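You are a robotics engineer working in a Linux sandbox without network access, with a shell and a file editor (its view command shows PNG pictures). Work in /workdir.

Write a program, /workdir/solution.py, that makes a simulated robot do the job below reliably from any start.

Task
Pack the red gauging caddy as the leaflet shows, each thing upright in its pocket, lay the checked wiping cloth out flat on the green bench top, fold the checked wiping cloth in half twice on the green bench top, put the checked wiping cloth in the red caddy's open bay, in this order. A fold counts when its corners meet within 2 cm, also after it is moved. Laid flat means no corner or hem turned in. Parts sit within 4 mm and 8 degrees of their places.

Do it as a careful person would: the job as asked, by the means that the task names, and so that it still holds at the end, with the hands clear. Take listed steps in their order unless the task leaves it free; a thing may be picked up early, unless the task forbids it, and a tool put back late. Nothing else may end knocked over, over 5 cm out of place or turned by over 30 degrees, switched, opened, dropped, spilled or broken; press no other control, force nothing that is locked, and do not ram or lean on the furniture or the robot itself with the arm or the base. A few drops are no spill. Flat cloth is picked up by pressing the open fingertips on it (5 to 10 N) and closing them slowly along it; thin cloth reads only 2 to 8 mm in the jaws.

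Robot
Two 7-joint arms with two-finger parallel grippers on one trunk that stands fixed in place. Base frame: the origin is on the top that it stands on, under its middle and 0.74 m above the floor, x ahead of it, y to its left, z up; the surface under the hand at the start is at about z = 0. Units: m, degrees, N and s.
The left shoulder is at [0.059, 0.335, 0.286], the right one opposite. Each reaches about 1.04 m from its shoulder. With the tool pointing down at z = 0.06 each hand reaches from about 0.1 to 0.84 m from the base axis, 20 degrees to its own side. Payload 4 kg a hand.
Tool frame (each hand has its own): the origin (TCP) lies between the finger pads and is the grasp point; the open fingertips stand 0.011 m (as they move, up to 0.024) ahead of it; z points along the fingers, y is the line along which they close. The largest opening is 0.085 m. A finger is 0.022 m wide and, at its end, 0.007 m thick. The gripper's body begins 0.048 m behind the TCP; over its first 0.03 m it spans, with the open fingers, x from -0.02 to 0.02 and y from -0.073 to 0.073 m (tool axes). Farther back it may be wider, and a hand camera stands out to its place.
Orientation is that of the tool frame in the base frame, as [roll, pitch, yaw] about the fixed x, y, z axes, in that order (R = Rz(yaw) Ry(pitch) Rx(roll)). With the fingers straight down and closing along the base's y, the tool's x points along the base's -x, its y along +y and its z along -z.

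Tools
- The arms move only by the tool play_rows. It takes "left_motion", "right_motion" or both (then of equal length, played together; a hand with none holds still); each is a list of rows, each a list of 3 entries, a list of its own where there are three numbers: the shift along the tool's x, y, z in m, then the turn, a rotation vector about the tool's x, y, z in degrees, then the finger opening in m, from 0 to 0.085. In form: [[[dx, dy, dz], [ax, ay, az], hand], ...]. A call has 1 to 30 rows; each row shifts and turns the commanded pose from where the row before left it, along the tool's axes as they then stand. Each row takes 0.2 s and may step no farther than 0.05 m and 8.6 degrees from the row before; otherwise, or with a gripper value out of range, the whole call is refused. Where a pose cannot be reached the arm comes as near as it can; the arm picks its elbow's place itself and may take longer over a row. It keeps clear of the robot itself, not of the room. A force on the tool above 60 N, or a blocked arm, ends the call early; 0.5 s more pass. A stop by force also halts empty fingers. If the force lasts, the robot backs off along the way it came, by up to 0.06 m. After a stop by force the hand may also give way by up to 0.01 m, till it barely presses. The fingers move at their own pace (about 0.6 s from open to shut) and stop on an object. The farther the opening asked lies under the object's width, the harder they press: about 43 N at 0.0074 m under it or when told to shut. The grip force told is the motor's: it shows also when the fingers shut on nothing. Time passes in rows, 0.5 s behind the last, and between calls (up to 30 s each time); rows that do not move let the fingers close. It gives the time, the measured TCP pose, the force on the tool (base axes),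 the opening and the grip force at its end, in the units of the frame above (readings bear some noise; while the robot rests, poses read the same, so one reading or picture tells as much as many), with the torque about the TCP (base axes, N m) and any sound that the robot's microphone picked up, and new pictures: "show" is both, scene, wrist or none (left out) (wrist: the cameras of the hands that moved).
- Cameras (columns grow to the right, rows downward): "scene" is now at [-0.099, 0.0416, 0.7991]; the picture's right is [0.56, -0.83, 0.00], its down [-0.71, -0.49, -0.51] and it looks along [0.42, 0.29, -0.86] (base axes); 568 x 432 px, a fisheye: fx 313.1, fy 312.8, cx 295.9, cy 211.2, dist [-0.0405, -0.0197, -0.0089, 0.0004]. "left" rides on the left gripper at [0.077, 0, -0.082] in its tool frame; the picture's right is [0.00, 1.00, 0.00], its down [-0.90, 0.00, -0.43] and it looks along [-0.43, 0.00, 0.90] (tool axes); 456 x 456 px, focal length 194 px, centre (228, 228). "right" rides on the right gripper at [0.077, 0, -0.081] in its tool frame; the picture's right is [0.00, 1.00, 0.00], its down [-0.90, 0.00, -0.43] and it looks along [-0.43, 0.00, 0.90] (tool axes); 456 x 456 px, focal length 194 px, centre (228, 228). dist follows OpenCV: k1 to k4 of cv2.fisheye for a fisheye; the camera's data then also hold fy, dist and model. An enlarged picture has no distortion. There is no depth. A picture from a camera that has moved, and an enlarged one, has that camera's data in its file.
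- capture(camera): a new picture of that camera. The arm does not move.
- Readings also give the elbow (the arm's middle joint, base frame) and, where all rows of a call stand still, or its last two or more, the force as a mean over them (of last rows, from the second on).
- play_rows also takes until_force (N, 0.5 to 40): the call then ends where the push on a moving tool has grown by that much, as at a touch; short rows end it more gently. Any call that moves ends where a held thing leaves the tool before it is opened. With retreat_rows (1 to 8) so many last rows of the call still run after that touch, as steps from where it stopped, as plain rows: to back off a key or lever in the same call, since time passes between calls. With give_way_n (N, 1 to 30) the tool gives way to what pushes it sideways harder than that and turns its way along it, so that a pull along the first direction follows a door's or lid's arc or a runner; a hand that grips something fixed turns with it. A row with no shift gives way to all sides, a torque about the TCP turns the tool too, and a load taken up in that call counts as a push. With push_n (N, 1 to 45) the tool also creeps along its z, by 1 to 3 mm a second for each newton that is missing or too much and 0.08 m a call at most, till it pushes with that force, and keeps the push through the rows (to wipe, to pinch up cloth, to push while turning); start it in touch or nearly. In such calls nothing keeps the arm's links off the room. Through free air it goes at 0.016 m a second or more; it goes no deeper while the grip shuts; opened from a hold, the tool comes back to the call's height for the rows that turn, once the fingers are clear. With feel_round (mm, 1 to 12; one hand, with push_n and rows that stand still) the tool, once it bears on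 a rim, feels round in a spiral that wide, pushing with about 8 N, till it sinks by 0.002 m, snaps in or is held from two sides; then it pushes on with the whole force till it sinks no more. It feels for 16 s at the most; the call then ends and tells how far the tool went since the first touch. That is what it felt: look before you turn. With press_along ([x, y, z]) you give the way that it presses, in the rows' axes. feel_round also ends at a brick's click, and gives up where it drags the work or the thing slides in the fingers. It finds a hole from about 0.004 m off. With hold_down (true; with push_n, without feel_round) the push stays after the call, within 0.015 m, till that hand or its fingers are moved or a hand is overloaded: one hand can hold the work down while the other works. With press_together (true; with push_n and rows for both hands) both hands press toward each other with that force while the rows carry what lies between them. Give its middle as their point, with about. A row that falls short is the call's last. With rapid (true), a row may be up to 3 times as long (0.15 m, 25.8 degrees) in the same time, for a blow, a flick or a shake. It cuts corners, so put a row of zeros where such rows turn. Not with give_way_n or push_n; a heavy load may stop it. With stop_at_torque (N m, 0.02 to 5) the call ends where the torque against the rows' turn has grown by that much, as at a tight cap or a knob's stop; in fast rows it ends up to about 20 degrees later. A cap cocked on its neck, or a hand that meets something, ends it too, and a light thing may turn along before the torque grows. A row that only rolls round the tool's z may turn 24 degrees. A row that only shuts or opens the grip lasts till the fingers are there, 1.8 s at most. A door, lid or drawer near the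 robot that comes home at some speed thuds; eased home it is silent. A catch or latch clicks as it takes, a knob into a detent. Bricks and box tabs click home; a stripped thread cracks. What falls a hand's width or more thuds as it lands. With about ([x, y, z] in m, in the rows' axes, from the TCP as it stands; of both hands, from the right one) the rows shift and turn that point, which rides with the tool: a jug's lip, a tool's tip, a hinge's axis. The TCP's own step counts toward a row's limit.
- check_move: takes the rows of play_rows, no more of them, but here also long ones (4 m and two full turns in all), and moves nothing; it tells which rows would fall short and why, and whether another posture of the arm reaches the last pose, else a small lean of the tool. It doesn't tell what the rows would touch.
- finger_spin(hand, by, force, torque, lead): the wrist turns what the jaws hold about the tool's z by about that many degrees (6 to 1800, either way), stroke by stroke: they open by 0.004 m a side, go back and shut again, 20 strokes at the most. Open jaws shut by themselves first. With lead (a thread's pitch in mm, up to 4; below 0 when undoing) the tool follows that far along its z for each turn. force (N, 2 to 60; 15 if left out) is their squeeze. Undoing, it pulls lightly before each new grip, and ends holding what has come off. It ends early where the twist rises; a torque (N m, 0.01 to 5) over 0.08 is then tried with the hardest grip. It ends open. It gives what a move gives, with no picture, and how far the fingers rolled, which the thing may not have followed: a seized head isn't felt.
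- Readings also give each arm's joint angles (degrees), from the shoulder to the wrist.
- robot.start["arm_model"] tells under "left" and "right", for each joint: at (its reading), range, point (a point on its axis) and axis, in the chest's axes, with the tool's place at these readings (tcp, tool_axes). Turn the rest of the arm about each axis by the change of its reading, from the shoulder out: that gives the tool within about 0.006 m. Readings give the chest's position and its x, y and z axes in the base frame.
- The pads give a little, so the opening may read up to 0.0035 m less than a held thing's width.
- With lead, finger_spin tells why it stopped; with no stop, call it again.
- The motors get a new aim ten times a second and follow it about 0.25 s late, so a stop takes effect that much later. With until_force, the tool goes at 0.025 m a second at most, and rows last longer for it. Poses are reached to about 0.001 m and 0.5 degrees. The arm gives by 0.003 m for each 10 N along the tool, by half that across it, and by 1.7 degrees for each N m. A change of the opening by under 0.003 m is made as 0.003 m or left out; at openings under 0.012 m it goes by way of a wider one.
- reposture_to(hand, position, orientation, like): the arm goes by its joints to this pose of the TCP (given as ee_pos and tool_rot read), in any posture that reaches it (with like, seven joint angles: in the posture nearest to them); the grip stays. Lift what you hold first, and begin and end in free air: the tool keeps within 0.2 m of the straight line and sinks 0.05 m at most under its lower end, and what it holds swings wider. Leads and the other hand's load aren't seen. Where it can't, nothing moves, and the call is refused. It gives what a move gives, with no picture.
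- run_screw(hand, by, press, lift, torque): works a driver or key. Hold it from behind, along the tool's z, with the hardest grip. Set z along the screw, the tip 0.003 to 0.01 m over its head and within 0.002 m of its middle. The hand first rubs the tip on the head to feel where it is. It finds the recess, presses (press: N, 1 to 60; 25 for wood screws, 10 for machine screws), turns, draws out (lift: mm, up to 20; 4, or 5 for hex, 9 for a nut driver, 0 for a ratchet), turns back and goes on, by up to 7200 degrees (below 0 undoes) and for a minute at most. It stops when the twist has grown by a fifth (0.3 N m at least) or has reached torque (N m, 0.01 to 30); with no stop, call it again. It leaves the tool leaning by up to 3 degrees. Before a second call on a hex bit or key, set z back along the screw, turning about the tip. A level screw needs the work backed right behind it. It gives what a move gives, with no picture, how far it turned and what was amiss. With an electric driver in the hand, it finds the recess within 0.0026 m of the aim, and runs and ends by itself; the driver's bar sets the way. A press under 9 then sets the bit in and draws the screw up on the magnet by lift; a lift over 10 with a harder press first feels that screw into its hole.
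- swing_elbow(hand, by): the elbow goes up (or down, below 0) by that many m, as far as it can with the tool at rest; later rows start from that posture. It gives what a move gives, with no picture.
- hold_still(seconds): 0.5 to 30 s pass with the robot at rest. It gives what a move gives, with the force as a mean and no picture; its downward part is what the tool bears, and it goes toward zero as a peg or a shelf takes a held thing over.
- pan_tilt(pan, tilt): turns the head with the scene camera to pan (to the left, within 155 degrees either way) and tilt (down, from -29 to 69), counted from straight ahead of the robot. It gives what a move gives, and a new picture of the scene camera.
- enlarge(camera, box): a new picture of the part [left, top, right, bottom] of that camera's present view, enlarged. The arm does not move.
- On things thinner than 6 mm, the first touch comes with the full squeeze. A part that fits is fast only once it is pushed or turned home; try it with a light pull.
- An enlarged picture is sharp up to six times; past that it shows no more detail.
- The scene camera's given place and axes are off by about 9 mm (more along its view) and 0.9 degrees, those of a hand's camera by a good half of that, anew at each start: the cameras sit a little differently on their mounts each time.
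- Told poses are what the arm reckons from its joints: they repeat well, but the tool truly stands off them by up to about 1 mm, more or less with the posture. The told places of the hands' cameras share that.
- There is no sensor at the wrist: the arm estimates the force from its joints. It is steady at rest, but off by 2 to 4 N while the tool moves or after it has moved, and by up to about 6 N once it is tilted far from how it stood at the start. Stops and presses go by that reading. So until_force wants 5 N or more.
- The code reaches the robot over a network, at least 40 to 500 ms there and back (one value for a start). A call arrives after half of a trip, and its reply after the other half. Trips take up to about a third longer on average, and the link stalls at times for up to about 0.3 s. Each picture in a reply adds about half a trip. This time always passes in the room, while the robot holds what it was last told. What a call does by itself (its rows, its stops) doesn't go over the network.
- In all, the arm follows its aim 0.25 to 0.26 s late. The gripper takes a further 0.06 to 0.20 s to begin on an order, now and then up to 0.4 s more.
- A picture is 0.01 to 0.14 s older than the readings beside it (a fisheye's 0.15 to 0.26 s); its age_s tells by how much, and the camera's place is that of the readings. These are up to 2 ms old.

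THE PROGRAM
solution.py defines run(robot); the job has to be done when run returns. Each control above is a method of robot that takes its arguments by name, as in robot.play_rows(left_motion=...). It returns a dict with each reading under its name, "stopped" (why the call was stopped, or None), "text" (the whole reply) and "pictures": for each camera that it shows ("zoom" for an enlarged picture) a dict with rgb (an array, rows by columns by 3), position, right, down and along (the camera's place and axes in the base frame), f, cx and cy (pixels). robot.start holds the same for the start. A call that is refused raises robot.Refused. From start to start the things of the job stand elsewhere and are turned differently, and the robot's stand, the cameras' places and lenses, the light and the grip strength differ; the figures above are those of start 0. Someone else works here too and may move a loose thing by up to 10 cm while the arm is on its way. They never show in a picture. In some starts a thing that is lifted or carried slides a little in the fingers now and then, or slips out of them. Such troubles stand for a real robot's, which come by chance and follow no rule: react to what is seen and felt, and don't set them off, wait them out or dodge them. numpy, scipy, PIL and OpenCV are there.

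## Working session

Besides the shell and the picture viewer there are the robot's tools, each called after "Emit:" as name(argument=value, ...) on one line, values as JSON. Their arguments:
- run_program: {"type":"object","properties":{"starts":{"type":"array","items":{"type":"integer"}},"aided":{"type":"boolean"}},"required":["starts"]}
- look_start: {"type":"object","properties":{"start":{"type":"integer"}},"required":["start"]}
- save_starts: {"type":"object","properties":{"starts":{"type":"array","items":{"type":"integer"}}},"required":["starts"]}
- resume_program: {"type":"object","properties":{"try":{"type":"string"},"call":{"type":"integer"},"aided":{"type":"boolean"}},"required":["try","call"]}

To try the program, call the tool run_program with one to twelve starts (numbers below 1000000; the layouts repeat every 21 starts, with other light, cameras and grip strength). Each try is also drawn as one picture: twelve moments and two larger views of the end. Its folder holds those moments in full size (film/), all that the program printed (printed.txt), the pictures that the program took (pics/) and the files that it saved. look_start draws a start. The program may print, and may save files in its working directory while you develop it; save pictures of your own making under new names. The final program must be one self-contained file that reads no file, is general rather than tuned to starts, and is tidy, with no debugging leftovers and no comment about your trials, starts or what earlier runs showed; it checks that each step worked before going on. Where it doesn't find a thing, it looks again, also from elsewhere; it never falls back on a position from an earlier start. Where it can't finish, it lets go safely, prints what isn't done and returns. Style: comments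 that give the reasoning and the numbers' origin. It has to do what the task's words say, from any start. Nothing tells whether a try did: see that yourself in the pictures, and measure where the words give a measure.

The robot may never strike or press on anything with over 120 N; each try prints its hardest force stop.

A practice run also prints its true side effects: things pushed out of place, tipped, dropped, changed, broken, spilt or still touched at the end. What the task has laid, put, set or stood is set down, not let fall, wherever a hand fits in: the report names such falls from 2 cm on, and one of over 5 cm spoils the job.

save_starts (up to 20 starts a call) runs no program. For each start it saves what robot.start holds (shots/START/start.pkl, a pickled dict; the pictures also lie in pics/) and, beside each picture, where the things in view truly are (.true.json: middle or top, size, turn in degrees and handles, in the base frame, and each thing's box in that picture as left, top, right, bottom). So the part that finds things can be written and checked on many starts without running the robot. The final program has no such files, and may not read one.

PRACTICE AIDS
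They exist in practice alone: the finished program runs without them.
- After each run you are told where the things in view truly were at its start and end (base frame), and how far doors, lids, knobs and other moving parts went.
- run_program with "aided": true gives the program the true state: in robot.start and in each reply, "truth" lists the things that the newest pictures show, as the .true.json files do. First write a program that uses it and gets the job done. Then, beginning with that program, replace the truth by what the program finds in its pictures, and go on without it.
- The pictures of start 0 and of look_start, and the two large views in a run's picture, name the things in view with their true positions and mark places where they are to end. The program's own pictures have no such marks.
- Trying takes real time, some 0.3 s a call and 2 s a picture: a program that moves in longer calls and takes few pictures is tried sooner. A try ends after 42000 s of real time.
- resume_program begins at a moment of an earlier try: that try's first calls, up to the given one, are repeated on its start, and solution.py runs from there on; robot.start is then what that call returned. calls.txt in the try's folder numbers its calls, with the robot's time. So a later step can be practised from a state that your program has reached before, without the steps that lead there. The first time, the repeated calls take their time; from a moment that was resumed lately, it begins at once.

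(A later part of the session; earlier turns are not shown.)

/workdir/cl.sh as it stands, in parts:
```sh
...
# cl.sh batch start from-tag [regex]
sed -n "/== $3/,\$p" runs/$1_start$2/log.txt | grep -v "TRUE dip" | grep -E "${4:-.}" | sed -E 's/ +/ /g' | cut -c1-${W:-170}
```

```bash
cd /workdir && cat src/p6.py src/p9.py x2.py dev.py devc.py mk2.py
```

```text
# ---------------------------------------------------------------- folding and stowing

# The first fold: the pinches' way as pairs of how far they are across the bench
# and how high. The cloth hangs free from 0.155 on.
HANGING = ((-0.01, 0.04), (-0.06, 0.11), (-0.11, 0.155), (-0.135, 0.155))
LAYING = ()
ROLL = {"left": 35, "right": 18}
HEM_INSET = {"left": 0.0125, "right": 0.0145}
MID_SHIFT = {"left": -0.002, "right": -0.002}
# Lifting a gripped edge off the bench: its way inward, its height, and the tool's
# pitch. The tool stands up early, so that the edge's free ends drape backward.
PAGE_RISE = ((0.005, 0.016, 45), (0.02, 0.03, 85), (0.045, 0.045, 115), (0.08, 0.072, 122), (0.108, 0.1, 120))
HANG_RISE = ((0.002, 0.018, 45), (0.01, 0.038, 80), (0.028, 0.06, 90), (0.055, 0.087, 90), (0.09, 0.112, 90),
             (0.115, 0.16, 90), (0.1, 0.22, 90))
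# Into the bay: how far the fingertips are toward its outer wall from its middle, and how high.
STOWING = ((0.174, 0.22), (0.164, 0.185), (0.104, 0.165), (0.044, 0.125), (-0.008, 0.07), (-0.052, 0.016))
PAGE_GRIP, PAGE_TWIST, STOW_GRIP = 0.05, 15, 0.018


class Folder(Spreader):
    """Folds the flat cloth twice and lays it in the bay."""

    def place_sheet(self, view):
        """Slide the flat cloth until the right hand reaches the middle of its near hem.
        The fingers lead by 0.07: a flat cloth that is turned on the spot rucks up."""
        bench, goal = self.room.bench, self.spot_at(0.073, 0.216)
        for _ in range(5):
            sheet = view.sheet()
            if not view.fills(sheet, SHEET):
                raise GiveUp("the cloth does not lie flat")
            turn = np.clip(sheet.yaw - bench.yaw, 3, 20) + bench.yaw - sheet.yaw
            shift = goal + towards(sheet.yaw + turn) * SIDE / 2 - sheet.at
            if abs(shift @ bench.u) < 0.008 and abs(shift @ bench.v) < 0.014 and abs(turn) < 5:
                return view, sheet
            lead = unit(shift) * 0.07
            self.slide(sheet.at + lead, left_of(lead), [(sheet.at + shift + yawed(turn) @ lead, 1.6 * turn)])
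            view = self.see_cloth(sheet.at + shift)
        raise GiveUp("the cloth could not be slid within reach of both hands")

    def pinch_hem(self, hand, sheet, sides, rot):
        """Pinch up the middle of the far hem (left hand) or the near one (right), and
        give that place, or None. The hand's camera finds it by the checks, to 0.001."""
        rig, end = self.rig, 1 if hand == "left" else -1
        middle = Place(sheet.world([end * SIDE / 2, 0, 0.002]), sheet.yaw)
        checks = patch((-0.004 * end, -0.055 * end), (-CHECK, CHECK), 0, 20)
        for _ in range(2):
            self.travel(hand, fingers_at(middle.at, rot) - rot[:, 2] * 0.12, rot, OPEN)
            view = TopView(rig.look_closely(hand, rig.look(hand), middle.world(checks * 1.3)), middle.at, 0.1, 0.0005)
            better, agreement = match_checks(view, middle, checks, sides)
            middle = better if agreement > 0.5 else middle
            point = flat(middle.world([-end * HEM_INSET[hand], MID_SHIFT[hand], 0]))
            if 0.0017 < self.pinch(hand, point, rot, 0.038) < 0.006:
                return point
            self.undo_pinch(hand)
        return None

    def undo_pinch(self, hand):
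        """Opening while they press, the fingertips draw the ridge flat again."""
        rot = self.rig.pose(hand)[1]
        self.rig.jaws(hand, np.arange(0.012, 0.05, 0.009), push_n=6, press_along=(rot.T @ -UP).tolist())
        self.rig.move(hand, [(self.rig.pose(hand)[0] + UP * 0.05, None, None)], step=0.015)

    def hem_attitudes(self, yaw, lean):
        """Both hands lean toward the robot, to reach; their cameras are on the far side."""
        return [attitude(yaw + 180, -towards(yaw) * angle) for angle in (18, lean)]

    def pinch_hems(self, view):
        """Both hands' pinches: their places, and how far the right hand leans."""
        for _ in range(3):
            view, sheet = self.place_sheet(view)
            near = sheet.world([0.016 - SIDE / 2, 0, 0])
            lean = next((angle for angle in range(38, 48) for rot in self.hem_attitudes(sheet.yaw, angle)[1:]
                         if in_reach("right", fingers_at(near, rot), rot)), 48)
            left_rot, right_rot = self.hem_attitudes(sheet.yaw, lean)
            sides = view.blue_sides(sheet)
            far = self.pinch_hem("left", sheet, sides, left_rot)
            if far is not None:
                near = self.pinch_hem("right", sheet, sides, right_rot)
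                if near is not None:
                    return far, near, lean
                self.undo_pinch("left")
                self.park("right")
            view = self.see_cloth(sheet.at)
        raise GiveUp("the cloth could not be pinched for its first fold")

    def fold_once(self, view):
        """Pinch the middles of two opposite hems, lift until the halves hang side by
        side, and lay them down sideways. They then match by their own weight."""
        rig, bench = self.rig, self.room.bench
        far, near, lean = self.pinch_hems(view)
        span, yaw = length(far - near) - 0.002, bearing(far - near)
        spot, spot_yaw = self.spot_at(0.085, 0.225), bench.yaw + 10

        def go(stations, step, opening=0.0):
            ways = {hand: [] for hand in HANDS}
            for (across, height, *rolled), share in stations:
                point = near + (spot - near) * share + towards(spot_yaw + 90) * across + UP * height
                heading = yaw + (spot_yaw - yaw) * share
                rots = self.hem_attitudes(heading, lean + (44 - lean) * share + 3 * sum(rolled))
                for hand, rot, out in zip(HANDS, rots, (span, 0)):
                    rot = tilted(towards(heading + 90) * ROLL[hand] * sum(rolled)) @ rot
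                    ways[hand].append((fingers_at(point + towards(heading) * out, rot), rot, opening))
            rig.play(rig.rows(ways, step, 8))

        go(zip(HANGING, (0, 0.5, 1, 1)), 0.02)
        for stations, step, opening in LAYING:
            go([(station, 1) for station in stations], step, opening)
        self.park("right")
        return self.see_cloth(Place(spot, spot_yaw).world([0.14, -0.035, 0])), spot_yaw

    def slide_to_edge(self, view, size, yaw, goal):
        """Slide and turn the folded cloth, which lies at about that yaw, to a place
        at the bench's edge. It turns while it is still 0.05 inside."""
        bench = self.room.bench
        for attempt in range(5):
            place = view.rectangle(size, yaw + np.arange(-15, 16, 3))
            if not view.fills(place, size):
                raise GiveUp("the cloth's fold is not neat")
            turn, shift = wrap(goal.yaw - place.yaw), goal.at - place.at
            if abs(turn) < 5 and abs(shift @ bench.v) < 0.004 and abs(shift @ bench.u) < 0.02:
                return place
            turn += np.clip(turn / 2, -3, 3)
            legs = [(goal.at - bench.v * 0.05 + bench.u * 0.025 * (size == STRIP), turn), (goal.at, turn)]
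            self.slide(place.at, towards(place.yaw), legs if abs(turn) > 20 else legs[1:])
            view, yaw = self.see_cloth(goal.at), goal.yaw
        raise GiveUp("the cloth could not be slid to the bench's edge")

    def grip_overhang(self, point, inward, pitch, opening):
        """Take all layers by their faces where they jut over the bench's edge, with the
        tool nearly level. Gives the tool's heading, or None if it holds nothing."""
        rig, heading = self.rig, heading_across(point, inward)
        rot = attitude(heading, inward * (pitch - 90))
        grip = fingers_at(point, rot)
        outside = grip - inward * 0.035
        self.travel("left", outside + UP * 0.1, rot, opening)
        rig.move("left", [(outside + UP * height, rot, None) for height in (0.05, 0, -0.004)])
        rig.move("left", [(grip - UP * 0.004, rot, None)], step=0.02)
        rig.move("left", [(grip - UP * 0.002, rot, 0.04), (grip, rot, 0.02)] + [(grip, rot, 0.0)] * 4)
        if 0.001 < rig.width("left") < 0.015:
            return heading
        rig.move("left", [(grip, rot, opening)] * 3 + [(outside, rot, None), (outside + UP * 0.1, rot, None)], step=0.02)
        return None

    def fold_again(self, view, yaw):
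        """Slide the strip's far end over the bench's edge, take it there, and turn it
        like a page until its corners lie on those of the other end."""
        rig, bench = self.rig, self.room.bench
        # 0.025 of overhang stands out stiffly; from 0.03 on it droops.
        goal = Place(self.spot_at(0.179, SIDE / 2 - 0.025), bench.yaw + 90)
        for _ in range(3):
            strip = self.slide_to_edge(view, STRIP, yaw, goal)
            inward, spine = -towards(strip.yaw), towards(strip.yaw + 90)
            lying = strip.world([0.005 - SIDE / 2, 0.004 - STRIP[1] / 2 + PAGE_GRIP, 0])
            start = lying + inward * (bench.edge + 0.0005 - lying @ bench.v) / (inward @ bench.v)
            heading = self.grip_overhang(start + UP * 0.002, inward, 15, 0.06)
            if heading is not None:
                break
            view, yaw = self.see_cloth(goal.at), goal.yaw
        else:
            raise GiveUp("the cloth could not be gripped for its second fold")
        # The jaws hold what lies beyond their tips, and that much they stop short.
        end = lying - spine * 0.003 - inward * (SIDE - length(start - lying) + 0.002)
        radius = length(end - start) / 2
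        arc = [(radius * (1 + np.sin(angle)), 0.92 * radius * np.cos(angle) + 0.004 + 0.014 * np.sin(angle), 120)
               for angle in np.radians(np.arange(0, 91, 15))]
        way = []
        for gone, height, pitch in list(PAGE_RISE) + arc:
            # On the way the edge is twisted, so that its longer free part trails.
            twist = PAGE_TWIST * np.clip(min(gone / 0.03, (2 * radius - gone) / 0.08), 0, 1)
            rot = attitude(heading + twist, inward * (pitch - 90))
            way.append((fingers_at(start + unit(end - start) * gone + UP * height, rot), rot, None))
        rig.move("left", way, step=0.015)
        point, rot = rig.pose("left")
        back = point - rot[:, 2] * 0.045
        rig.move("left", [(point, rot, 0.038)] * 3 + [(back, rot, None), (back + UP * 0.04, rot, None)], step=0.015)
        return self.see_cloth(strip.world([-SIDE / 4, 0, 0])), strip.yaw

    def stow(self, view, yaw):
        """Take the packet by its four long hems, so that its layers cannot shift, let
        it hang, and draw it in over the bay's outer wall, which keeps it flat."""
        rig, bench, caddy = self.rig, self.room.bench, self.room.caddy
        goal = Place(self.spot_at(0.154, PACKET[0] / 2 - 0.023), bench.yaw + 180)
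        for _ in range(3):
            packet = self.slide_to_edge(view, PACKET, yaw, goal)
            start = bench.at(packet.at @ bench.u + STOW_GRIP, bench.edge + 0.0005)
            heading = self.grip_overhang(start + UP * 0.004, -bench.v, 12, 0.065)
            if heading is not None:
                break
            view, yaw = self.see_cloth(goal.at), goal.yaw
        else:
            raise GiveUp("the folded cloth could not be gripped")
        way = []
        for gone, height, pitch in HANG_RISE:
            rot = attitude(heading, bench.v * (90 - pitch))
            way.append((fingers_at(start - bench.v * gone + UP * height, rot), rot, None))
        rig.move("left", way, step=0.015)
        bay, outward = caddy.world(BAY_MIDDLE), towards(caddy.yaw + 90)
        tips = [bay + bench.u * STOW_GRIP + outward * out + UP * height for out, height in STOWING]
        rots = [attitude(heading, lean_to_reach("left", tip + UP * fingertip(0))) for tip in tips]
        way = [(fingers_at(tip, rot), rot, None) for tip, rot in zip(tips, rots)]
        rig.move("left", [(way[0][0] + bench.u * 0.11 - outward * 0.03, rots[0], None)] + way[:2], step=0.025)
        rig.move("left", way[2:], step=0.013)
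        # As the jaws open the hand gives way, so that the inner finger stays put.
        point, rot = rig.pose("left")
        free = point + UP * 0.003 + outward * 0.016
        rig.move("left", [(point + outward * 0.007, rot, 0.018)] + [(free, rot, 0.036)] * 3
                 + [(free + UP * 0.08, rot, None)], step=0.012)

    def is_stowed(self):
        """Whether cloth covers a packet's worth of the bay's red floor, and none of its rim."""
        rig, caddy = self.rig, self.room.caddy
        bay = caddy.world(BAY_MIDDLE)
        self.travel("left", *self.viewpoint("left", bay, 0.33), OPEN)
        view = TopView(rig.look_closely("left", rig.look("left"), bay + rings((0.15, 0))), bay, 0.2, 0.001, 0.015)
        cloth = view.seen & (view.warm < 0.12) & (view.green > -0.08) & (view.green < 0.065) & (view.light > -0.8)
        floor = caddy.world(BAY_MIDDLE + patch((-0.095, 0.095), (-0.095, 0.095), 0.015, 40))
        rim = caddy.world(BAY_MIDDLE + np.vstack([patch((-0.1, 0.1), (0.1, 0.1), CADDY_SIZE[2], 20)]
                                                 + [patch((x, x), (-0.08, 0.1), CADDY_SIZE[2], 20) for x in (-0.1, 0.1)]))
        return view.read(cloth, floor).mean() * 0.19 ** 2 / (SIDE / 2) ** 2, view.read(cloth, rim).mean()


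# ---------------------------------------------------------------- the job

class Job(Packer, Folder):
    def do(self):
        self.get_bearings()
        self.pack()
        for hand in HANDS:
            self.park(hand)
        view, yaw = self.fold_once(self.spread())
        self.stow(*self.fold_again(view, yaw))
        self.is_stowed()


def run(robot):
    Job(Rig(robot)).do()
LONG = [(-.135, .143), (-.085, .133), (-.04, .11), (0, .07), (.03, .03), (.045, .008)]
def brush(h): return [([(.045, h)] * 4, .02, .04), ([(.09, h), (.09, .06)], .012, .04)]
def rolled_release(a): return [([(a, .016, 1)] * 4, .02, .04), ([(a + .012, .036, .8), (a, .05, 0)], .015, .04), ([(a - .012, .009), (a + .04, .009), (a + .04, .06)], .012, .04)]
def run(robot):
    global LAYING
    v = ticket(12, 'x2b')
    LAYING = [[(LONG, .012, 0)] + brush(.008),
              [(LONG, .012, 0)] + brush(.0055),
              [(LONG[:2] + [(-.04, .11, .4), (0, .07, .8), (.028, .033, 1), (.04, .016, 1)], .012, 0)] + rolled_release(.04),
              [(LONG[:-1] + [(.037, .018)], .012, 0), ([(.048, .016, 1)], .003, 0)] + rolled_release(.048)][v % 4]
    log('VAR', v % 4)
    rig = DEV['rig'] = Rig(Spy(robot)); w = DEV['worker'] = Job(rig)
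    try:
        w.get_bearings()
        try: w.pack(); log('PACKED')
        except GiveUp as e: log('GIVEUP', e)
        except Exception: log(traceback.format_exc())
        w.park('right'); w.park('left')
        view, yaw = w.fold_once(w.spread())
        w.stow(*w.fold_again(view, yaw)); w.is_stowed(); w.park('left'); log('DONE')
    except GiveUp as e: log('GIVEUP', e)
    except Exception: log(traceback.format_exc())
    log('real', time.time() - T0)


# ======== development hooks (never in the final file)
import json, time, os, functools, traceback
np.set_printoptions(precision=1, suppress=True, linewidth=220)
LOG = open('log.txt', 'w'); DAT = open('data.jsonl', 'w'); T0 = time.time(); DEV = {'truth': {}, 'n': 0, 'depth': 0}
BM = np.array([[1, 1, 0], [-1, 1, 0], [0, 0, 2 ** .5]]) / 2 ** .5
def log(*a): print('%5.1f' % DEV.get('t', 0), *a, file=LOG, flush=True)
def mm(x): return ','.join('%.1f' % (k * 1000) for k in x)
def show(x):
    if isinstance(x, Thing): return '<%s %s>' % (x.kind.name, mm(x.place.at))
    if isinstance(x, Kind): return x.name
    if isinstance(x, Place): return '(%s y%.1f)' % (mm(x.at), x.yaw)
    if isinstance(x, Grip): return 'G(%s tip%.0f sl%.0f tilt%d %d>%d m%.1f)' % (x.hand, x.tip * 1000, x.slack * 1000, x.tilt, x.taking, x.putting, x.merit * 1000)
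    if isinstance(x, np.ndarray): return mm(x) if x.ndim == 1 and len(x) < 7 else '[..]'
    if isinstance(x, (tuple, list)): return '[' + ' '.join(show(k) for k in x[:6]) + ']'
    if isinstance(x, (float, np.floating)): return '%.4g' % x
    if isinstance(x, (bool, np.bool_, int, str, np.integer)) or x is None: return str(x)
    return '_'
def trace(owner, *names):
    for name in names:
        def wrapf(f, name=name):
            @functools.wraps(f)
            def g(*a, **k):
                before = ' '.join(s for s in map(show, a) if s != '_'); r = f(*a, **k); log(name, before, '->', show(r)); return r
            return g
        if owner is None: globals()[name] = wrapf(globals()[name])
        else: setattr(owner, name, wrapf(getattr(owner, name)))
def ticket(n, tag):
    for i in range(100):
        try: os.mkdir('/tmp/ticket_%s_%d' % (tag, i)); return i % n
        except FileExistsError: pass
class Spy:
    def __init__(s, robot): s.r = robot; s.start = robot.start; s.Refused = robot.Refused; s.last = robot.start; s.seen(robot.start)
    def seen(s, r):
        used = set()
        for t in r.get('truth') or []:
            if 'centre' in t and 'cloth' not in t['name']:
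                old = DEV['truth'].setdefault(t['name'], []); c = np.array(t['centre'])
                if len(old) < (2 if 'bottle' in t['name'] else 1) and all(length(o['centre'] - c) > .03 for o in old): old.append(t); continue
                if 'bottle' in t['name']:
                    allb = [x for x in r['truth'] if x['name'] == t['name']]
                    if len(allb) == 2: DEV['truth'][t['name']] = allb
                    if t['tilt'] > 5: log('   TRUE bottle tilt', t['tilt'], mm(c))
                    continue
                o = old[0]; d = length(o['centre'] - c)
                if d > .0025 or abs(o['tilt'] - t['tilt']) > 2:
                    if t['foot_top_z'][0] < .004 or t['tilt'] > 3 or t['name'] in ('gauging caddy', 'leaflet'): log('   TRUE', t['name'], mm(o['centre']), '>', mm(c), 'tilt', t['tilt'], 'yaw', t['yaw'], 'foot', t['foot_top_z'][0])
                    old[0] = t
            elif 'cloth' in t['name']: DEV['cloth'] = t
    def __getattr__(s, name):
        def call(**k):
            r = getattr(s.r, name)(**k); DEV['n'] += 1
            if name == 'check_move':
                bad = [x for key, x in r.items() if 'short' in key]
                if bad: log('   check', str(bad)[:110])
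                return r
            if 't' in r: DEV['t'] = r['t']
            if 'left_ee_pos' in r: s.last = r
            s.seen(r)
            if name == 'play_rows' and (r['stopped'] or 'feel_round' in k or 'until_force' in k and DEV.get('verbose')):
                h = 'left' if 'left_motion' in k else 'right'
                log('   #%d' % DEV['n'], h, 'feel' if 'feel_round' in k else '', mm(r[h + '_ee_pos']), 'w %.1f' % (r[h + '_grip_width'] * 1000), 'F', np.array(r[h + '_ft_force']), str(r['stopped'])[:70])
            for cam, p in (r.get('pictures') or {}).items():
                c = k.get('camera', cam); f = 'p%03d_%s%s.png' % (DEV['n'], c, 'Z' if cam == 'zoom' else '')
                cv2.imwrite(f, p['rgb'][:, :, ::-1])
                print(json.dumps(dict(file=f, camera=c, t=DEV.get('t'), tag=DEV.get('tag'), mount=DEV['rig'].mount[c].tolist() if 'rig' in DEV else None, rot=s.last.get(c + '_tool_rot'), pos=s.last.get(c + '_ee_pos'), width=s.last.get(c + '_grip_width'), truth=r.get('truth'),
                                      cam={a: np.array(x).tolist() for a, x in p.items() if a != 'rgb'}), default=lambda x: np.array(x).tolist()), file=DAT, flush=True)
            return r
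        return call
_move = Rig.move
def move(self, hand, way, *a, **k):
    r = _move(self, hand, way, *a, **k); e = self.pose(hand)[0] - way[-1][0]
    if not r and length(e) > .008 and 'push_n' not in k: log('   SHORT', hand, mm(e), self.last[hand + '_joint angles'])
    return r
Rig.move = move
def truth_err(thing):
    T = DEV['truth'].get(thing.kind.name, [])
    return min((flat(thing.place.at - t['centre']) for t in T), key=length)[:2] if T else []
# ---- cloth hooks
def C(): return np.array(DEV['cloth']['own_corners']) if 'cloth' in DEV else np.zeros((4, 3))
def uvz(p): return ','.join('%.0f' % (k * 1000) for k in np.asarray(p) @ BM.T)
def cl(tag):
    c = C(); t = DEV.get('cloth', {}); D = np.linalg.norm(c[:, None] - c[None], axis=2) * 1000
    if D.max() < 90: s = 'SPREAD %.0f (01 %.0f 02 %.0f 03 %.0f 12 %.0f 13 %.0f 23 %.0f)' % (D.max(), D[0, 1], D[0, 2], D[0, 3], D[1, 2], D[1, 3], D[2, 3])
    elif max(D[0, 3], D[1, 2]) < 90:
        e = unit(flat(c[0] + c[3] - c[1] - c[2])); d = left_of(e); s = 'PAIRS 2-1 %.0f,%.0f 3-0 %.0f,%.0f len %.0f' % (*(np.array([e, d]) @ (c[2] - c[1]) * 1000), *(np.array([e, d]) @ (c[3] - c[0]) * 1000), length(c[0] + c[3] - c[1] - c[2]) * 500)
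    else: s = ''
    log('  CL', tag, s, ' '.join(uvz(p) for p in c), 'open', t.get('lies_open'), 'top', t.get('top_z'))
def after(owner, name, post, pre=None):
    f = getattr(owner, name)
    @functools.wraps(f)
    def g(*a, **k):
        if pre: pre(*a, **k)
        r = f(*a, **k); post(r, *a, **k); return r
    setattr(owner, name, g)
def tagged(owner, *names):
    for name in names: after(owner, name, lambda *a, **k: None, lambda *a, name=name, **k: (DEV.__setitem__('tag', name), log('==', name)))
tagged(Spreader, 'spread'); tagged(Folder, 'fold_once', 'fold_again', 'stow')
after(Spreader, 'see_cloth', lambda v, s, c: (log('see #%d' % DEV['n'], 'area %.2f' % (v.area / SIDE ** 2), 'mid', uvz(v.middle), 'edge %.1f' % (s.room.bench.edge * 1000), 'byaw %.1f' % s.room.bench.yaw,
      'edge err %.1f' % (((s.room.bench.at(v.middle @ s.room.bench.u, s.room.bench.edge) @ BM.T)[1] - .289) * 1000)), cl('seen')))
def rect_log(p, v, size, yaws):
    if size != SHEET: log('  rect', uvz(p.at), 'yaw %.1f' % (p.yaw - 45), 'true in rect', ' '.join('%.0f,%.0f' % tuple(q[:2] * 1000) for q in p.local(C())))
after(ClothView, 'rectangle', rect_log)
after(ClothView, 'sheet', lambda p, v: log('  sheet', uvz(p.at), 'yaw %.1f' % (p.yaw - 45), 'true in sheet', ' '.join('%.0f,%.0f' % tuple(q[:2] * 1000) for q in p.local(C()))))
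after(ClothView, 'fills', lambda r, v, p, size: log('  fills', r, mm(v.shortfalls(p, size)), 'beyond %.1f' % (np.percentile(v.beyond(p, size), 98) * 1000)))
after(ClothView, 'flaps', lambda r, v, p: log('  flaps', ['reach %.0f err %s' % (f.reach * 1000, mm(min((flat(f.tip - c) for c in C()), key=length)[:2])) for f in r]))
after(Spreader, 'pinch', lambda r, s, h, p, rot, w: log('  pinch', h, uvz(p), 'w %.1f' % (r * 1000)))
after(Spreader, 'slide', lambda r, s, p, line, legs, *a: log('  slide', uvz(p), [(uvz(q), round(float(t))) for q, t in legs]))
after(Spreader, 'turn_back', lambda *a: cl('turned')); after(Spreader, 'brush_out', lambda *a: cl('brushed'))
def hem_log(r, s, hand, sheet, sides, rot):
    if r is None: return log('  hem', hand, 'FAILED')
    r = [r]
    c = DEV['c0']; a, b = sorted(c, key=lambda q: q @ towards(sheet.yaw) * (1 if hand == 'left' else -1))[2:]
    log('  hem', hand, 'sides', sides, 'pinch - true middle', mm(((r[0] - (a + b) / 2) @ yawed(sheet.yaw))[:2]), 'hem len %.0f' % (length(a - b) * 1000), np.round(s.rig.last[hand + '_joint angles']))
after(Folder, 'pinch_hem', hem_log, lambda *a: DEV.__setitem__('c0', C()))
after(Folder, 'grip_overhang', lambda r, s, p, *a: (log('  overhang', uvz(p), 'w %.1f' % (s.rig.width('left') * 1000), r is not None, 'F', np.array(s.rig.last['left_ft_force']) @ BM.T, 'tip', uvz(s.rig.pose('left')[0] + s.rig.pose('left')[1][:, 2] * .024)), cl('gripped')))
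after(Folder, 'is_stowed', lambda r, s: (log('stowed', r), cl('END')))
_play = Rig.play
def play(self, rows, **k):
    w = DEV.get('worker'); ends = {}
    if w and DEV.get('tag') in ('spread', 'fold_once', 'fold_again', 'stow'):
        for hand, rs in rows.items():
            p, R = self.pose(hand); worst = (1, None)
            for sh, tu, op in rs:
                p = p + R @ sh; R = R @ Rotation.from_rotvec(tu, degrees=True).as_matrix(); b = hand_balls(op); m = p + b[:, :3] @ R.T
                room = w.room; gaps = {'leaflet': room.leaflet_gap(m)}
                if DEV['tag'] != 'stow': gaps['caddy'] = box_gap(m, room.caddy, CADDY_SIZE[0] / 2, CADDY_SIZE[1] / 2, CADDY_SIZE[2])
                for t in room.things: gaps[t.kind.name] = t.gap(m)
                for n, g in gaps.items():
                    if (g - b[:, 3]).min() < worst[0]: worst = ((g - b[:, 3]).min(), n)
            ends[hand] = p
            if worst[0] < .01: log('   NEAR', hand, worst[1], '%.0f' % (worst[0] * 1000))
    r = _play(self, rows, **k)
    if len(rows) == 2:
        cl('both')
        for hand in rows:
            e = self.pose(hand)[0] - ends[hand]
            if length(e) > .003: log('   SHORT2', hand, mm(e), np.round(self.last[hand + '_joint angles']), r)
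    return r
Rig.play = play
def spy(points):
    rig = DEV['rig']
    if 'wide' not in DEV: DEV['wide'] = rig.look('scene')
    rig.look_closely('scene', DEV['wide'], points)
trace(None, 'calibrate', 'locate_caddy'); trace(Packer, 'plan', 'take', 'put_in', 'is_seated')
_c = Packer.confirm
def confirm(self, thing, grip):
    e = truth_err(thing); r = _c(self, thing, grip); log('confirm', r, 'err before', mm(e), 'after', mm(truth_err(thing))); return r
Packer.confirm = confirm
_s = Worker.survey
def survey(self):
    _s(self); log('survey', [(t.kind.name[-6:], mm(truth_err(t))) for t in self.room.things if not t.packed], 'missing', [k.name for k in self.missing()], show(self.room.leaflet))
Worker.survey = survey
_p = Packer.put_in
def put_in(self, grip, step):
    log('  held w %.1f' % (self.rig.width(grip.hand) * 1000), 'aim', mm(grip.pose(self.seat(step), grip.putting)[0])); return _p(self, grip, step)
Packer.put_in = put_in
after(Rig, 'untwist', lambda r, s, h, p, rot: log('   untwist', h, DEV['q'], '>', np.round(s.last[h + '_joint angles']), s.is_at(h, p, .01)), lambda s, h, *a: DEV.__setitem__('q', np.round(s.last[h + '_joint angles'])))
# mk2.py [exp.py] -> solution.py = src/p*.py (+ dev.py + exp)
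import sys,glob
s=''.join(open(f).read() for f in sorted(glob.glob('/workdir/src/p*.py')))
if len(sys.argv)>1: s+=open('/workdir/dev.py').read()+''.join(open(f).read() for f in sys.argv[1:])
open('/workdir/solution.py','w').write(s); compile(s,'solution.py','exec')
```

```bash
cd /workdir && ls runs | sed 's/_start.*//' | sort | uniq -c | tail -8; grep -n "left the tool\|TRUE" runs/02[6-9]*/log.txt | grep -v "TRUE gauging\|TRUE leaflet" | grep "left the tool\|tilt [1-9][0-9]" | sed 's/runs\///; s/\/log.txt//' | cut -c1-170 | awk -F: '{c[$1]++; if (c[$1]<=4) print}'
```

```text
     12 021
     12 022
     12 023
     12 024
     12 025
     12 026
     12 028
     11 029
026_start64:75:167.8    #79 right  155.1,186.0,174.9 w 13.4 F [-1.   2.1  1.1] stopped in row 6 (right hand): the held thing left the tool; the commanded pose is now the 
026_start68:339:362.8    #185 right  227.8,11.2,158.3 w 22.9 F [ 1.  -1.  -2.3] stopped in row 4 (right hand): the held thing left the tool; the commanded pose is now the
028_start50:2: 74.0    TRUE bottle tilt 29 248.0,-78.0,52.0
028_start50:3: 74.0    #40 left  221.5,-89.5,173.0 w 36.8 F [ 0.3 -0.6  0.2] stopped in row 6 (left hand): the held thing left the tool; the comman
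028_start50:4: 74.9    TRUE bottle tilt 90 287.0,-80.0,23.0
028_start50:5: 76.3    TRUE bottle tilt 90 287.0,-82.0,23.0
028_start71:6:164.1    #81 left  238.6,177.0,141.5 w 34.8 F [-0.8 -0.8  1.7] stopped in row 5 (left hand): the held thing left the tool; the comman
028_start71:12:351.1    #189 left  301.4,118.0,180.1 w 24.1 F [ 0.  -3.1  0.8] stopped in row 5 (left hand): the held thing left the tool; the comman
028_start73:6:178.5    TRUE fuel paste tub -5.0,275.0,139.0 > 307.0,283.0,163.0 tilt 16 yaw 91.0 foot 0.13
029_start84:25:138.9    TRUE dip tape 52.0,214.0,32.0 > -43.0,203.0,13.0 tilt 90 yaw -21.0 foot 0.001
029_start84:26:138.9    #76 left  59.7,212.2,171.3 w 13.6 F [ 0.   1.9 -1.3] stopped in row 6 (left hand): the held thing left the tool; the comman
029_start85:27:147.0    TRUE dip tape 154.0,184.0,142.0 > 230.0,237.0,30.0 tilt 90 yaw -135.0 foot 0.0
029_start85:28:147.0    #79 right  237.9,216.6,163.6 w 52.0 F [ 0.  -0.2  0.2] stopped in row 8 (right hand): the held thing left the tool; the comma
029_start85:35:230.7    TRUE dip tape 230.0,237.0,30.0 > 218.0,225.0,12.0 tilt 90 yaw -135.0 foot 0.0
029_start86:77:329.7    #196 right  119.6,-23.2,208.7 w 9.1 F [ 1.8 -0.4  0.4] stopped in row 5 (right hand): the held thing left the tool; the comma
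029_start92:142:513.0    #284 left  338.2,664.3,68.6 w 85.1 F [-1.   0.8 -1.5] stopped in row 2 (left hand): the held thing left the tool; the comman
```

```bash
cd /workdir && cat off.py fake.py pf.py mm.py pl.sh cl.sh; ls runs/029_start84 | head -100 | tr '\n' ' '
```

```text
# offline access to whole-try pictures
from vt import *
globals().update(load('p0','p1','p2','p3','p4','p5')); np.set_printoptions(precision=1,suppress=True,linewidth=200)
BM = np.array([[1, 1, 0], [-1, 1, 0], [0, 0, 2 ** .5]]) / 2 ** .5
def recs(run): return [dict(json.loads(l),dir='runs/'+run) for l in open('runs/%s/data.jsonl'%run)]
def pic(d):
    data=dict(d['cam']); data['rgb']=cv2.imread(d['dir']+'/'+d['file'])[:,:,::-1]
    car=np.array([data['right'],data['down'],data['along']]).T if d['camera']=='scene' else Rotation.from_euler('xyz',d['rot'],degrees=True).as_matrix()
    return Picture(data,car,np.array(d['mount']))
def cloth(d): return next((t for t in d['truth'] or [] if 'cloth' in t['name']),None)
def room(D):
    lf=[t for d in D for t in d['truth'] or [] if t['name']=='leaflet'][0]
    return Room(Bench(45,-.24,1.24,-.42,.289),Place(np.array([.269,.375,0]),45),Place(flat(lf['centre']),lf['yaw']+180))
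def draw(v,pts=(),col=(0,0,255),im=None):
    if im is None: im=np.ascontiguousarray(v.rgb[...,::-1]).astype(np.uint8)
    for p in getattr(v,'outline',[]): x,y=v.cells(p+UP*v.height).round().astype(int); im[y,x]=(0,255,255)
    for p in pts: cv2.circle(im,tuple(v.cells(np.array(p)).round().astype(int).tolist()),3,col,1)
    return im
def sheet(ims,cols,size,out='/tmp/a.png'):
    ims=[cv2.resize(i,(size,size),interpolation=cv2.INTER_AREA) for i in ims]
    while len(ims)%cols: ims.append(ims[0]*0)
    cv2.imwrite(out,np.vstack([np.hstack(ims[i:i+cols]) for i in range(0,len(ims),cols)]))
# dry run of the cloth code on a kinematic fake with a drawn cloth
import sys,os
os.makedirs('/tmp/fk',exist_ok=True); src=open('/workdir/solution.py').read(); os.chdir('/tmp/fk'); exec(src)
class Fake:
    class Refused(Exception): pass
    def __init__(s):
        s.P={'left':[np.array([.43,.55,.25]),attitude(230)],'right':[np.array([.3,-.15,.5]),attitude(217)]}; s.w={'left':.085,'right':.085}; s.t=0
        s.cloth=Place(np.array([.78,.09,0])@BM,68); s.size=SHEET; s.start=s.reply()
    def reply(s,**k):
        r={'t':s.t,'stopped':None}
        for h,(p,R) in s.P.items(): r.update({h+'_ee_pos':p.tolist(),h+'_tool_rot':Rotation.from_matrix(R).as_euler('xyz',degrees=True).tolist(),h+'_grip_width':max(s.w[h],.0025),h+'_ft_force':[0,0,0],h+'_joint angles':[0]*7})
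        c=s.cloth.world(CORNERS*[*s.size,0]/2)
        r['truth']=[{'name':'cloth','own_corners':c.tolist(),'lies_open':1,'top_z':0}]; r.update(k); return r
    def play_rows(s,left_motion=None,right_motion=None,**k):
        for h,rows in(('left',left_motion),('right',right_motion)):
            if rows is None: continue
            assert 0<len(rows)<=30; json.dumps(rows); json.dumps(k)
            for sh,tu,op in rows:
                assert length(sh)<=.05 and length(tu)<=8.6 and 0<=op<=.085,(sh,tu,op)
                p,R=s.P[h]; q=p+R@sh; Q=R@Rotation.from_rotvec(tu,degrees=True).as_matrix()
                if k.get('push_n')==7:
                    a=wrap(heading_and_lean(Q)[0]-heading_and_lean(R)[0])*(.65 if s.size==SHEET else .97); s.cloth=Place(flat(q)+yawed(a)@flat(s.cloth.at-p),s.cloth.yaw+a)
                if 'until_force' in k: q[2]=max(q[2],fingers_at(UP*.001,Q,op)[2])
                d=wrist_distance(h,q,Q); wt=wrist_turn(h,q,heading_and_lean(Q)[0])
                if not .25<d<.715 or not 15<wt<345: print('REACH',DEV.get('tag'),h,uvz(q),'%.3f'%d,'%.0f'%wt)
                s.P[h]=[q,Q]; s.w[h]=op
            s.t+=.2*len(rows)/(2 if left_motion and right_motion else 1)
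        if left_motion and right_motion and left_motion[-1][2]>0:
            a,b=(flat(s.P[h][0]+s.P[h][1][:,2]*.024) for h in HANDS); y=bearing(a-b); s.cloth=Place((a+b)/2-towards(y+90)*.07,y); s.size=STRIP
        if left_motion and left_motion[0][2]==.038 and DEV['tag']=='fold_again': s.cloth=Place(s.cloth.world([-SIDE/4,0,0]),s.cloth.yaw); s.size=PACKET
        s.t+=.7; return s.reply()
    def reposture_to(s,hand,position,orientation,like): return s.reply()
    def check_move(s,**k): return {}
    def shot(s,cam,box):
        p,R=s.P[cam] if cam!='scene' else s.P['right']; k=456/(box[2]-box[0]); ax=np.array([[0,1,0],[-.9026,0,-.4305],[-.4305,0,.9026]])@R.T
        d=dict(position=(p+R@CAMERA_AT).tolist(),right=ax[0],down=ax[1],along=ax[2],f=194*k,cx=(228-box[0])*k,cy=(228-box[1])*k,rgb=np.zeros((456,456,3),np.uint8))
        X=Picture(d,np.eye(3),np.zeros(6)).on_level(np.dstack(np.meshgrid(np.arange(456.),np.arange(456.))),0.002)
        im=np.where((X@BM[1]<.289)[...,None],[120,150,128],[150,150,150]).astype(float); l=s.cloth.local(X)
        wave=np.cos(2*np.pi*(l[...,:2]+STRIPE)/CHECK).sum(-1)[...,None]; m=(abs(l[...,:2])<np.array(s.size)/2).all(-1)
        im[m]=(np.array([170,178,195])-wave*[25,17,4])[m]; d['rgb']=im.astype(np.uint8); return d
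    def capture(s,camera): return s.reply(pictures={camera:s.shot(camera,[0,0,456,456])})
    def enlarge(s,camera,box): return s.reply(pictures={'zoom':s.shot(camera,box)})
f=Fake(); rig=DEV['rig']=Rig(Spy(f)); w=DEV['worker']=Job(rig)
w.room=Room(Bench(45,-.24,1.24,-.42,.285),Place(np.array([.269,.375,0]),45),Place(np.array([.55,.12,0]),45))
w.room.things=[Thing(k,Place(w.seat(i),45),True) for i,(k,_,_) in enumerate(POCKETS)]
LAYING=[[(LONG,.012,0)]+brush(.008),[(LONG[:-1] + [(.037, .018)], .012, 0), ([(.048, .016, 1)], .003, 0)] + rolled_release(.048)][int(sys.argv[1])]; w.park('right')
DEV['tag']='spread'; h=f.cloth.world([-SIDE/2,-SIDE/2,0]); fl=Flap(h+towards(113)*.2,np.array([towards(-100),towards(170)]),h,np.array([towards(68),towards(158)]))
w.turn_back(fl,0); w.brush_out(fl,0); w.brush_out(fl,1)
try:
    view,yaw=w.fold_once(w.spread()); w.stow(*w.fold_again(view,yaw)); w.is_stowed(); w.park('left')
finally: print(open('log.txt').read())
# pf.py batch start t0 t1 -> list pictures
import json,sys
for l in open('runs/%s_start%s/data.jsonl'%(sys.argv[1],sys.argv[2])):
    d=json.loads(l)
    if float(sys.argv[3])<=(d['t'] or 0)<=float(sys.argv[4]): print('runs/%s_start%s/%s'%(sys.argv[1],sys.argv[2],d['file']),end=' ')
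import sys,cv2,numpy as np,glob
# usage: mm.py out cols size files...
out,cols,size=sys.argv[1],int(sys.argv[2]),int(sys.argv[3])
ims=[]
for f in sys.argv[4:]:
    im=cv2.imread(f); s=size/max(im.shape[:2])
    im=cv2.resize(im,None,fx=s,fy=s,interpolation=cv2.INTER_AREA if s<1 else cv2.INTER_CUBIC)
    c=np.zeros((size,size,3),np.uint8); c[:im.shape[0],:im.shape[1]]=im[:size,:size]
    cv2.putText(c,f.split('/')[-1][:-4],(4,14),0,0.45,(0,255,255),1)
    ims.append(c)
while len(ims)%cols: ims.append(ims[0]*0)
cv2.imwrite(out,np.vstack([np.hstack(ims[i:i+cols]) for i in range(0,len(ims),cols)]))
#!/bin/bash
# pl.sh batch start [regex]  compact log
grep -v "TRUE dip bottle" runs/$1_start$2/log.txt | grep -E "${3:-.}" | sed -E 's/stopped in row ([0-9]+) \((left|right) hand\): the force on the tool changed.*/F-stop r\1/; s/; the commanded pose.*//; s/stopped in row ([0-9]+) \((left|right) hand\)/r\1/; s/,0\.0>/>/g; s/ +/ /g' | cut -c1-${W:-150}
#!/bin/bash
# cl.sh batch start from-tag [regex]
sed -n "/== $3/,\$p" runs/$1_start$2/log.txt | grep -v "TRUE dip" | grep -E "${4:-.}" | sed -E 's/ +/ /g' | cut -c1-${W:-170}
calls.txt data.jsonl film film.png log.txt p005_scene.png p006_scene.png p007_sceneZ.png p009_right.png p010_rightZ.png p012_right.png p013_rightZ.png p015_right.png p016_rightZ.png p019_left.png p020_leftZ.png p022_left.png p023_leftZ.png p025_left.png p026_leftZ.png p029_scene.png p030_sceneZ.png p031_sceneZ.png p034_left.png p035_leftZ.png p042_left.png p043_leftZ.png p048_left.png p049_leftZ.png p052_left.png p053_leftZ.png p060_left.png p061_leftZ.png p066_left.png p067_leftZ.png p070_left.png p071_leftZ.png p080_scene.png p081_scene.png p082_sceneZ.png p083_sceneZ.png p084_sceneZ.png p085_sceneZ.png p086_sceneZ.png p087_sceneZ.png p088_sceneZ.png p089_sceneZ.png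 p091_right.png p097_left.png p098_leftZ.png p100_scene.png p101_sceneZ.png p102_sceneZ.png p103_sceneZ.png p104_sceneZ.png p105_sceneZ.png p106_sceneZ.png p107_sceneZ.png p108_sceneZ.png p110_right.png p116_right.png p117_rightZ.png p119_scene.png p120_sceneZ.png p121_sceneZ.png p122_sceneZ.png p123_sceneZ.png p124_sceneZ.png p125_sceneZ.png p126_sceneZ.png p127_sceneZ.png p129_right.png p136_right.png p137_rightZ.png p147_right.png p148_rightZ.png p157_scene.png p158_scene.png p159_sceneZ.png p160_sceneZ.png p161_sceneZ.png p162_sceneZ.png p163_sceneZ.png p164_sceneZ.png p165_sceneZ.png p166_sceneZ.png p168_right.png p177_right.png p178_rightZ.png p181_scene.png p182_sceneZ.png p183_sceneZ.png p184_sceneZ.png p185_sceneZ.png p186_sceneZ.png p187_sceneZ.png p188_sceneZ.png p189_sceneZ.png p191_right.png p197_right.png 
```

```bash
cd /workdir && for r in "026 64 167" "026 68 362" "028 71 164" "028 71 351" "028 73 178" "029 86 329"; do set -- $r; echo "--- $r"; grep -n -B3 -A4 "^ *$3\." runs/$1_start$2/log.txt | grep -v "TRUE dip bottle" | cut -c1-190 | head -9; done
```

```text
--- 026 64 167
69-164.2    #77 right  155.1,185.7,63.8 w 38.1 F [-0.6  0.6  2.9] None
74:167.8    TRUE dip tape 153.0,183.0,32.0 > 166.0,179.0,35.0 tilt 7 yaw -177.0 foot 0.002
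75:167.8    #79 right  155.1,186.0,174.9 w 13.4 F [-1.   2.1  1.1] stopped in row 6 (right hand): the held thing left the tool; the commanded pose is now the measured one
76:167.8 take <dip tape 153.0,183.0,0.0> G(right tip38 sl7 tilt-15 240>314 m7.9) -> True
79-171.0    TRUE dip tape 166.0,179.0,35.0 > 164.0,173.0,32.0 tilt 0 yaw -173.0 foot 0.0
80-171.0 GIVEUP the dip tape slipped
--- 026 68 362
334-359.9    #183 right  227.8,11.1,94.0 w 46.2 F [ 0.8 -0.6 -1.4] None
339:362.8    #185 right  227.8,11.2,158.3 w 22.9 F [ 1.  -1.  -2.3] stopped in row 4 (right hand): the held thing left the tool; the commanded pose is now the measured one
340:362.8 take <safety torch 227.6,11.3,0.0> G(right tip70 sl7 tilt0 240>255 m15.4) -> True
343-366.0 GIVEUP the safety torch slipped
344-366.0 real 1072.3611795902252
--- 028 71 164
3- 94.2    #44 left  220.8,-88.3,64.1 w 46.0 F [-2.  -0.6  2.5] stopped in row 6 (left hand): the force on the tool changed by as much
4-100.8    SHORT left 5.8,-791.2,-109.8 [38.4, 26.3, -32.6, 87.8, 14.9, 70.1, -7.9]
5-145.0    #68 left  411.8,327.3,72.8 w 45.6 F [ 0.7 -0.9  1.8] stopped in row 3 (left hand): the force on the tool changed by as much
6:164.1    #81 left  238.6,177.0,141.5 w 34.8 F [-0.8 -0.8  1.7] stopped in row 5 (left hand): the held thing left the tool; the comman
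7-201.9    #102 left  370.7,284.8,74.6 w 45.2 F [ 0.  -1.   1.9] stopped in row 3 (left hand): the force on the tool changed by as much
8-234.5    #121 right  310.1,231.4,63.1 w 60.1 F [-0.5  1.6 -1.8] stopped in row 3 (right hand): the force on the tool changed by as muc
9-271.7    #140 left  362.0,387.3,67.5 w 38.4 F [ 0.4 -2.   3. ] stopped in row 3 (left hand): the force on the tool changed by as much
10-302.9    #158 left  324.1,344.4,67.7 w 32.4 F [-0.5 -1.2  2. ] stopped in row 3 (left hand): the force on the tool changed by as much
--- 028 71 351
9-271.7    #140 left  362.0,387.3,67.5 w 38.4 F [ 0.4 -2.   3. ] stopped in row 3 (left hand): the force on the tool changed by as much
10-302.9    #158 left  324.1,344.4,67.7 w 32.4 F [-0.5 -1.2  2. ] stopped in row 3 (left hand): the force on the tool changed by as much
11-333.1    #176 left  290.3,317.2,82.7 w 22.0 F [ 0.9 -1.  -1.8] stopped in row 3 (left hand): the force on the tool changed by as much
12:351.1    #189 left  301.4,118.0,180.1 w 24.1 F [ 0.  -3.1  0.8] stopped in row 5 (left hand): the held thing left the tool; the comman
13-386.4    #210 right  260.6,284.0,101.6 w 31.6 F [-1.5  1.   1.5] stopped in row 3 (right hand): the force on the tool changed by as muc
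14-416.2    #228 right  317.9,280.2,142.0 w 17.9 F [0.8 2.2 0.8] stopped in row 3 (right hand): the force on the tool changed by as muc
15-420.1 PACKED
16-426.0 == spread
--- 028 73 178
3-103.9    #62 left  367.7,285.4,71.7 w 45.6 F [-1.5  0.3  1. ] stopped in row 3 (left hand): the force on the tool changed by as much
4-127.9    #80 left  309.6,232.1,63.6 w 60.0 F [-0.9  0.4 -2.8] stopped in row 3 (left hand): the force on the tool changed by as much
5-153.7    #98 left  360.5,382.4,65.0 w 38.4 F [-0.4  0.4  0.3] stopped in row 3 (left hand): the force on the tool changed by as much
6:178.5    TRUE fuel paste tub -5.0,275.0,139.0 > 307.0,283.0,163.0 tilt 16 yaw 91.0 foot 0.13
7-180.2    TRUE fuel paste tub 307.0,283.0,163.0 > 325.0,346.0,137.0 tilt 4 yaw 110.0 foot 0.107
8-181.9    TRUE fuel paste tub 325.0,346.0,137.0 > 325.0,347.0,83.0 tilt 4 yaw 110.0 foot 0.052
9-184.8    #117 left  325.6,352.8,70.1 w 32.4 F [-1.9 -1.7  0.3] stopped in row 3 (left hand): the force on the tool changed by as much
10-209.2    #135 left  290.3,317.4,82.1 w 21.6 F [-0.1  0.4 -3.3] stopped in row 3 (left hand): the force on the tool changed by as much
--- 029 86 329
74-318.5 is_seated right 6 -> True
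75-318.5 plan 7 [] -> [<cased thermometer 119.1,-18.5,4.0> G(right tip108 sl7 tilt15 315>300 m12.4)]
76-322.8 confirm True err before 2.1,-0.5 after -0.1,-1.1
77:329.7    #196 right  119.6,-23.2,208.7 w 9.1 F [ 1.8 -0.4  0.4] stopped in row 5 (right hand): the held thing left the tool; the comma
78:329.7 take <cased thermometer 116.9,-19.1,4.0> G(right tip108 sl7 tilt15 315>300 m12.4) -> True
79-337.7 survey [('ometer', '2.0,-0.9')] missing [] (492.4,112.7,0.0 y43.7)
80-337.7 plan 7 [] -> [<cased thermometer 119.0,-18.9,4.0> G(left tip108 sl7 tilt0 135>210 m11.5)]
81-345.4 confirm True err before 2.0,-0.9 after -0.1,-0.5
82-352.6 take <cased thermometer 116.9,-18.5,4.0> G(left tip108 sl7 tilt0 135>210 m11.5) -> True
```

```bash
cd /workdir && python pf.py 029 84 138 330 | tr ' ' '\n' | grep -v scene | head -20; echo; python pf.py 029 85 140 260 | tr ' ' '\n' | grep -v scene| head; ls runs/028_start50 | grep -v scene | tr '\n' ' ' | cut -c1-600; ls runs/022_start2 | head -60 | tr '\n' ' '
```

```text
runs/029_start84/p091_right.png
runs/029_start84/p097_left.png
runs/029_start84/p098_leftZ.png
runs/029_start84/p110_right.png
runs/029_start84/p116_right.png
runs/029_start84/p117_rightZ.png
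runs/029_start84/p129_right.png
runs/029_start84/p136_right.png
runs/029_start84/p137_rightZ.png
runs/029_start84/p147_right.png
runs/029_start84/p148_rightZ.png
runs/029_start84/p168_right.png

runs/029_start85/p094_right.png
runs/029_start85/p097_left.png
runs/029_start85/p101_right.png
runs/029_start85/p102_rightZ.png
runs/029_start85/p114_right.png
runs/029_start85/p117_left.png
runs/029_start85/p121_right.png
runs/029_start85/p122_rightZ.png
runs/029_start85/p141_right.png
runs/029_start85/p144_right.png
calls.txt data.jsonl film film.png log.txt p009_right.png p010_rightZ.png p012_right.png p013_rightZ.png p015_right.png p016_rightZ.png p019_left.png p020_leftZ.png p022_left.png p023_leftZ.png p025_left.png p026_leftZ.png p034_left.png p035_leftZ.png p061_right.png p063_left.png p066_right.png p069_left.png p072_right.png p075_left.png p078_right.png p081_right.png p082_rightZ.png p089_right.png p090_rightZ.png p095_right.png p096_rightZ.png p109_right.png p112_left.png p115_right.png p118_left.png p121_right.png p124_left.png p127_right.png p140_right.png p143_left.png p146_right.png p149_le
calls.txt data.jsonl film.png k_cal_left0.png k_cal_left1.png k_cal_left2.png k_cal_left3.png k_cal_right0.png k_cal_right1.png k_cal_right2.png k_cal_right3.png k_scene.png k_scene0.png k_scene1.png k_scene2.png k_t0_0.png k_t0_1.png k_t2_0.png k_t2_2.png k_t3_0.png k_t3_1.png k_t4_0.png k_t4_1.png k_t5_0.png k_t5_1.png k_t6_0.png k_t6_1.png k_t7_0.png k_t7_1.png k_w0_0.png k_w0_1.png k_w2_0.png k_w2_2.png k_w3_0.png k_w3_1.png k_w4_0.png k_w4_1.png k_w5_0.png k_w5_1.png k_w6_0.png k_w6_1.png k_w7_0.png k_w7_1.png k_wide_left0.png k_wide_left1.png k_wide_left2.png k_wide_left3.png k_wide_right0.png k_wide_right1.png k_wide_right2.png k_wide_right3.png log.txt printed.txt solution.py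 
```

```bash
cd /workdir && python mm.py /tmp/a.png 4 380 runs/029_start85/p102_rightZ.png runs/029_start85/p122_rightZ.png runs/029_start84/p098_leftZ.png runs/029_start84/p071_leftZ.png runs/022_start2/k_t0_0.png runs/022_start2/k_t2_0.png runs/022_start2/k_t3_0.png runs/022_start2/k_t4_0.png runs/022_start2/k_t5_0.png runs/022_start2/k_t6_0.png runs/022_start2/k_t7_0.png runs/028_start50/p082_rightZ.png
```

```text
(no output)
```

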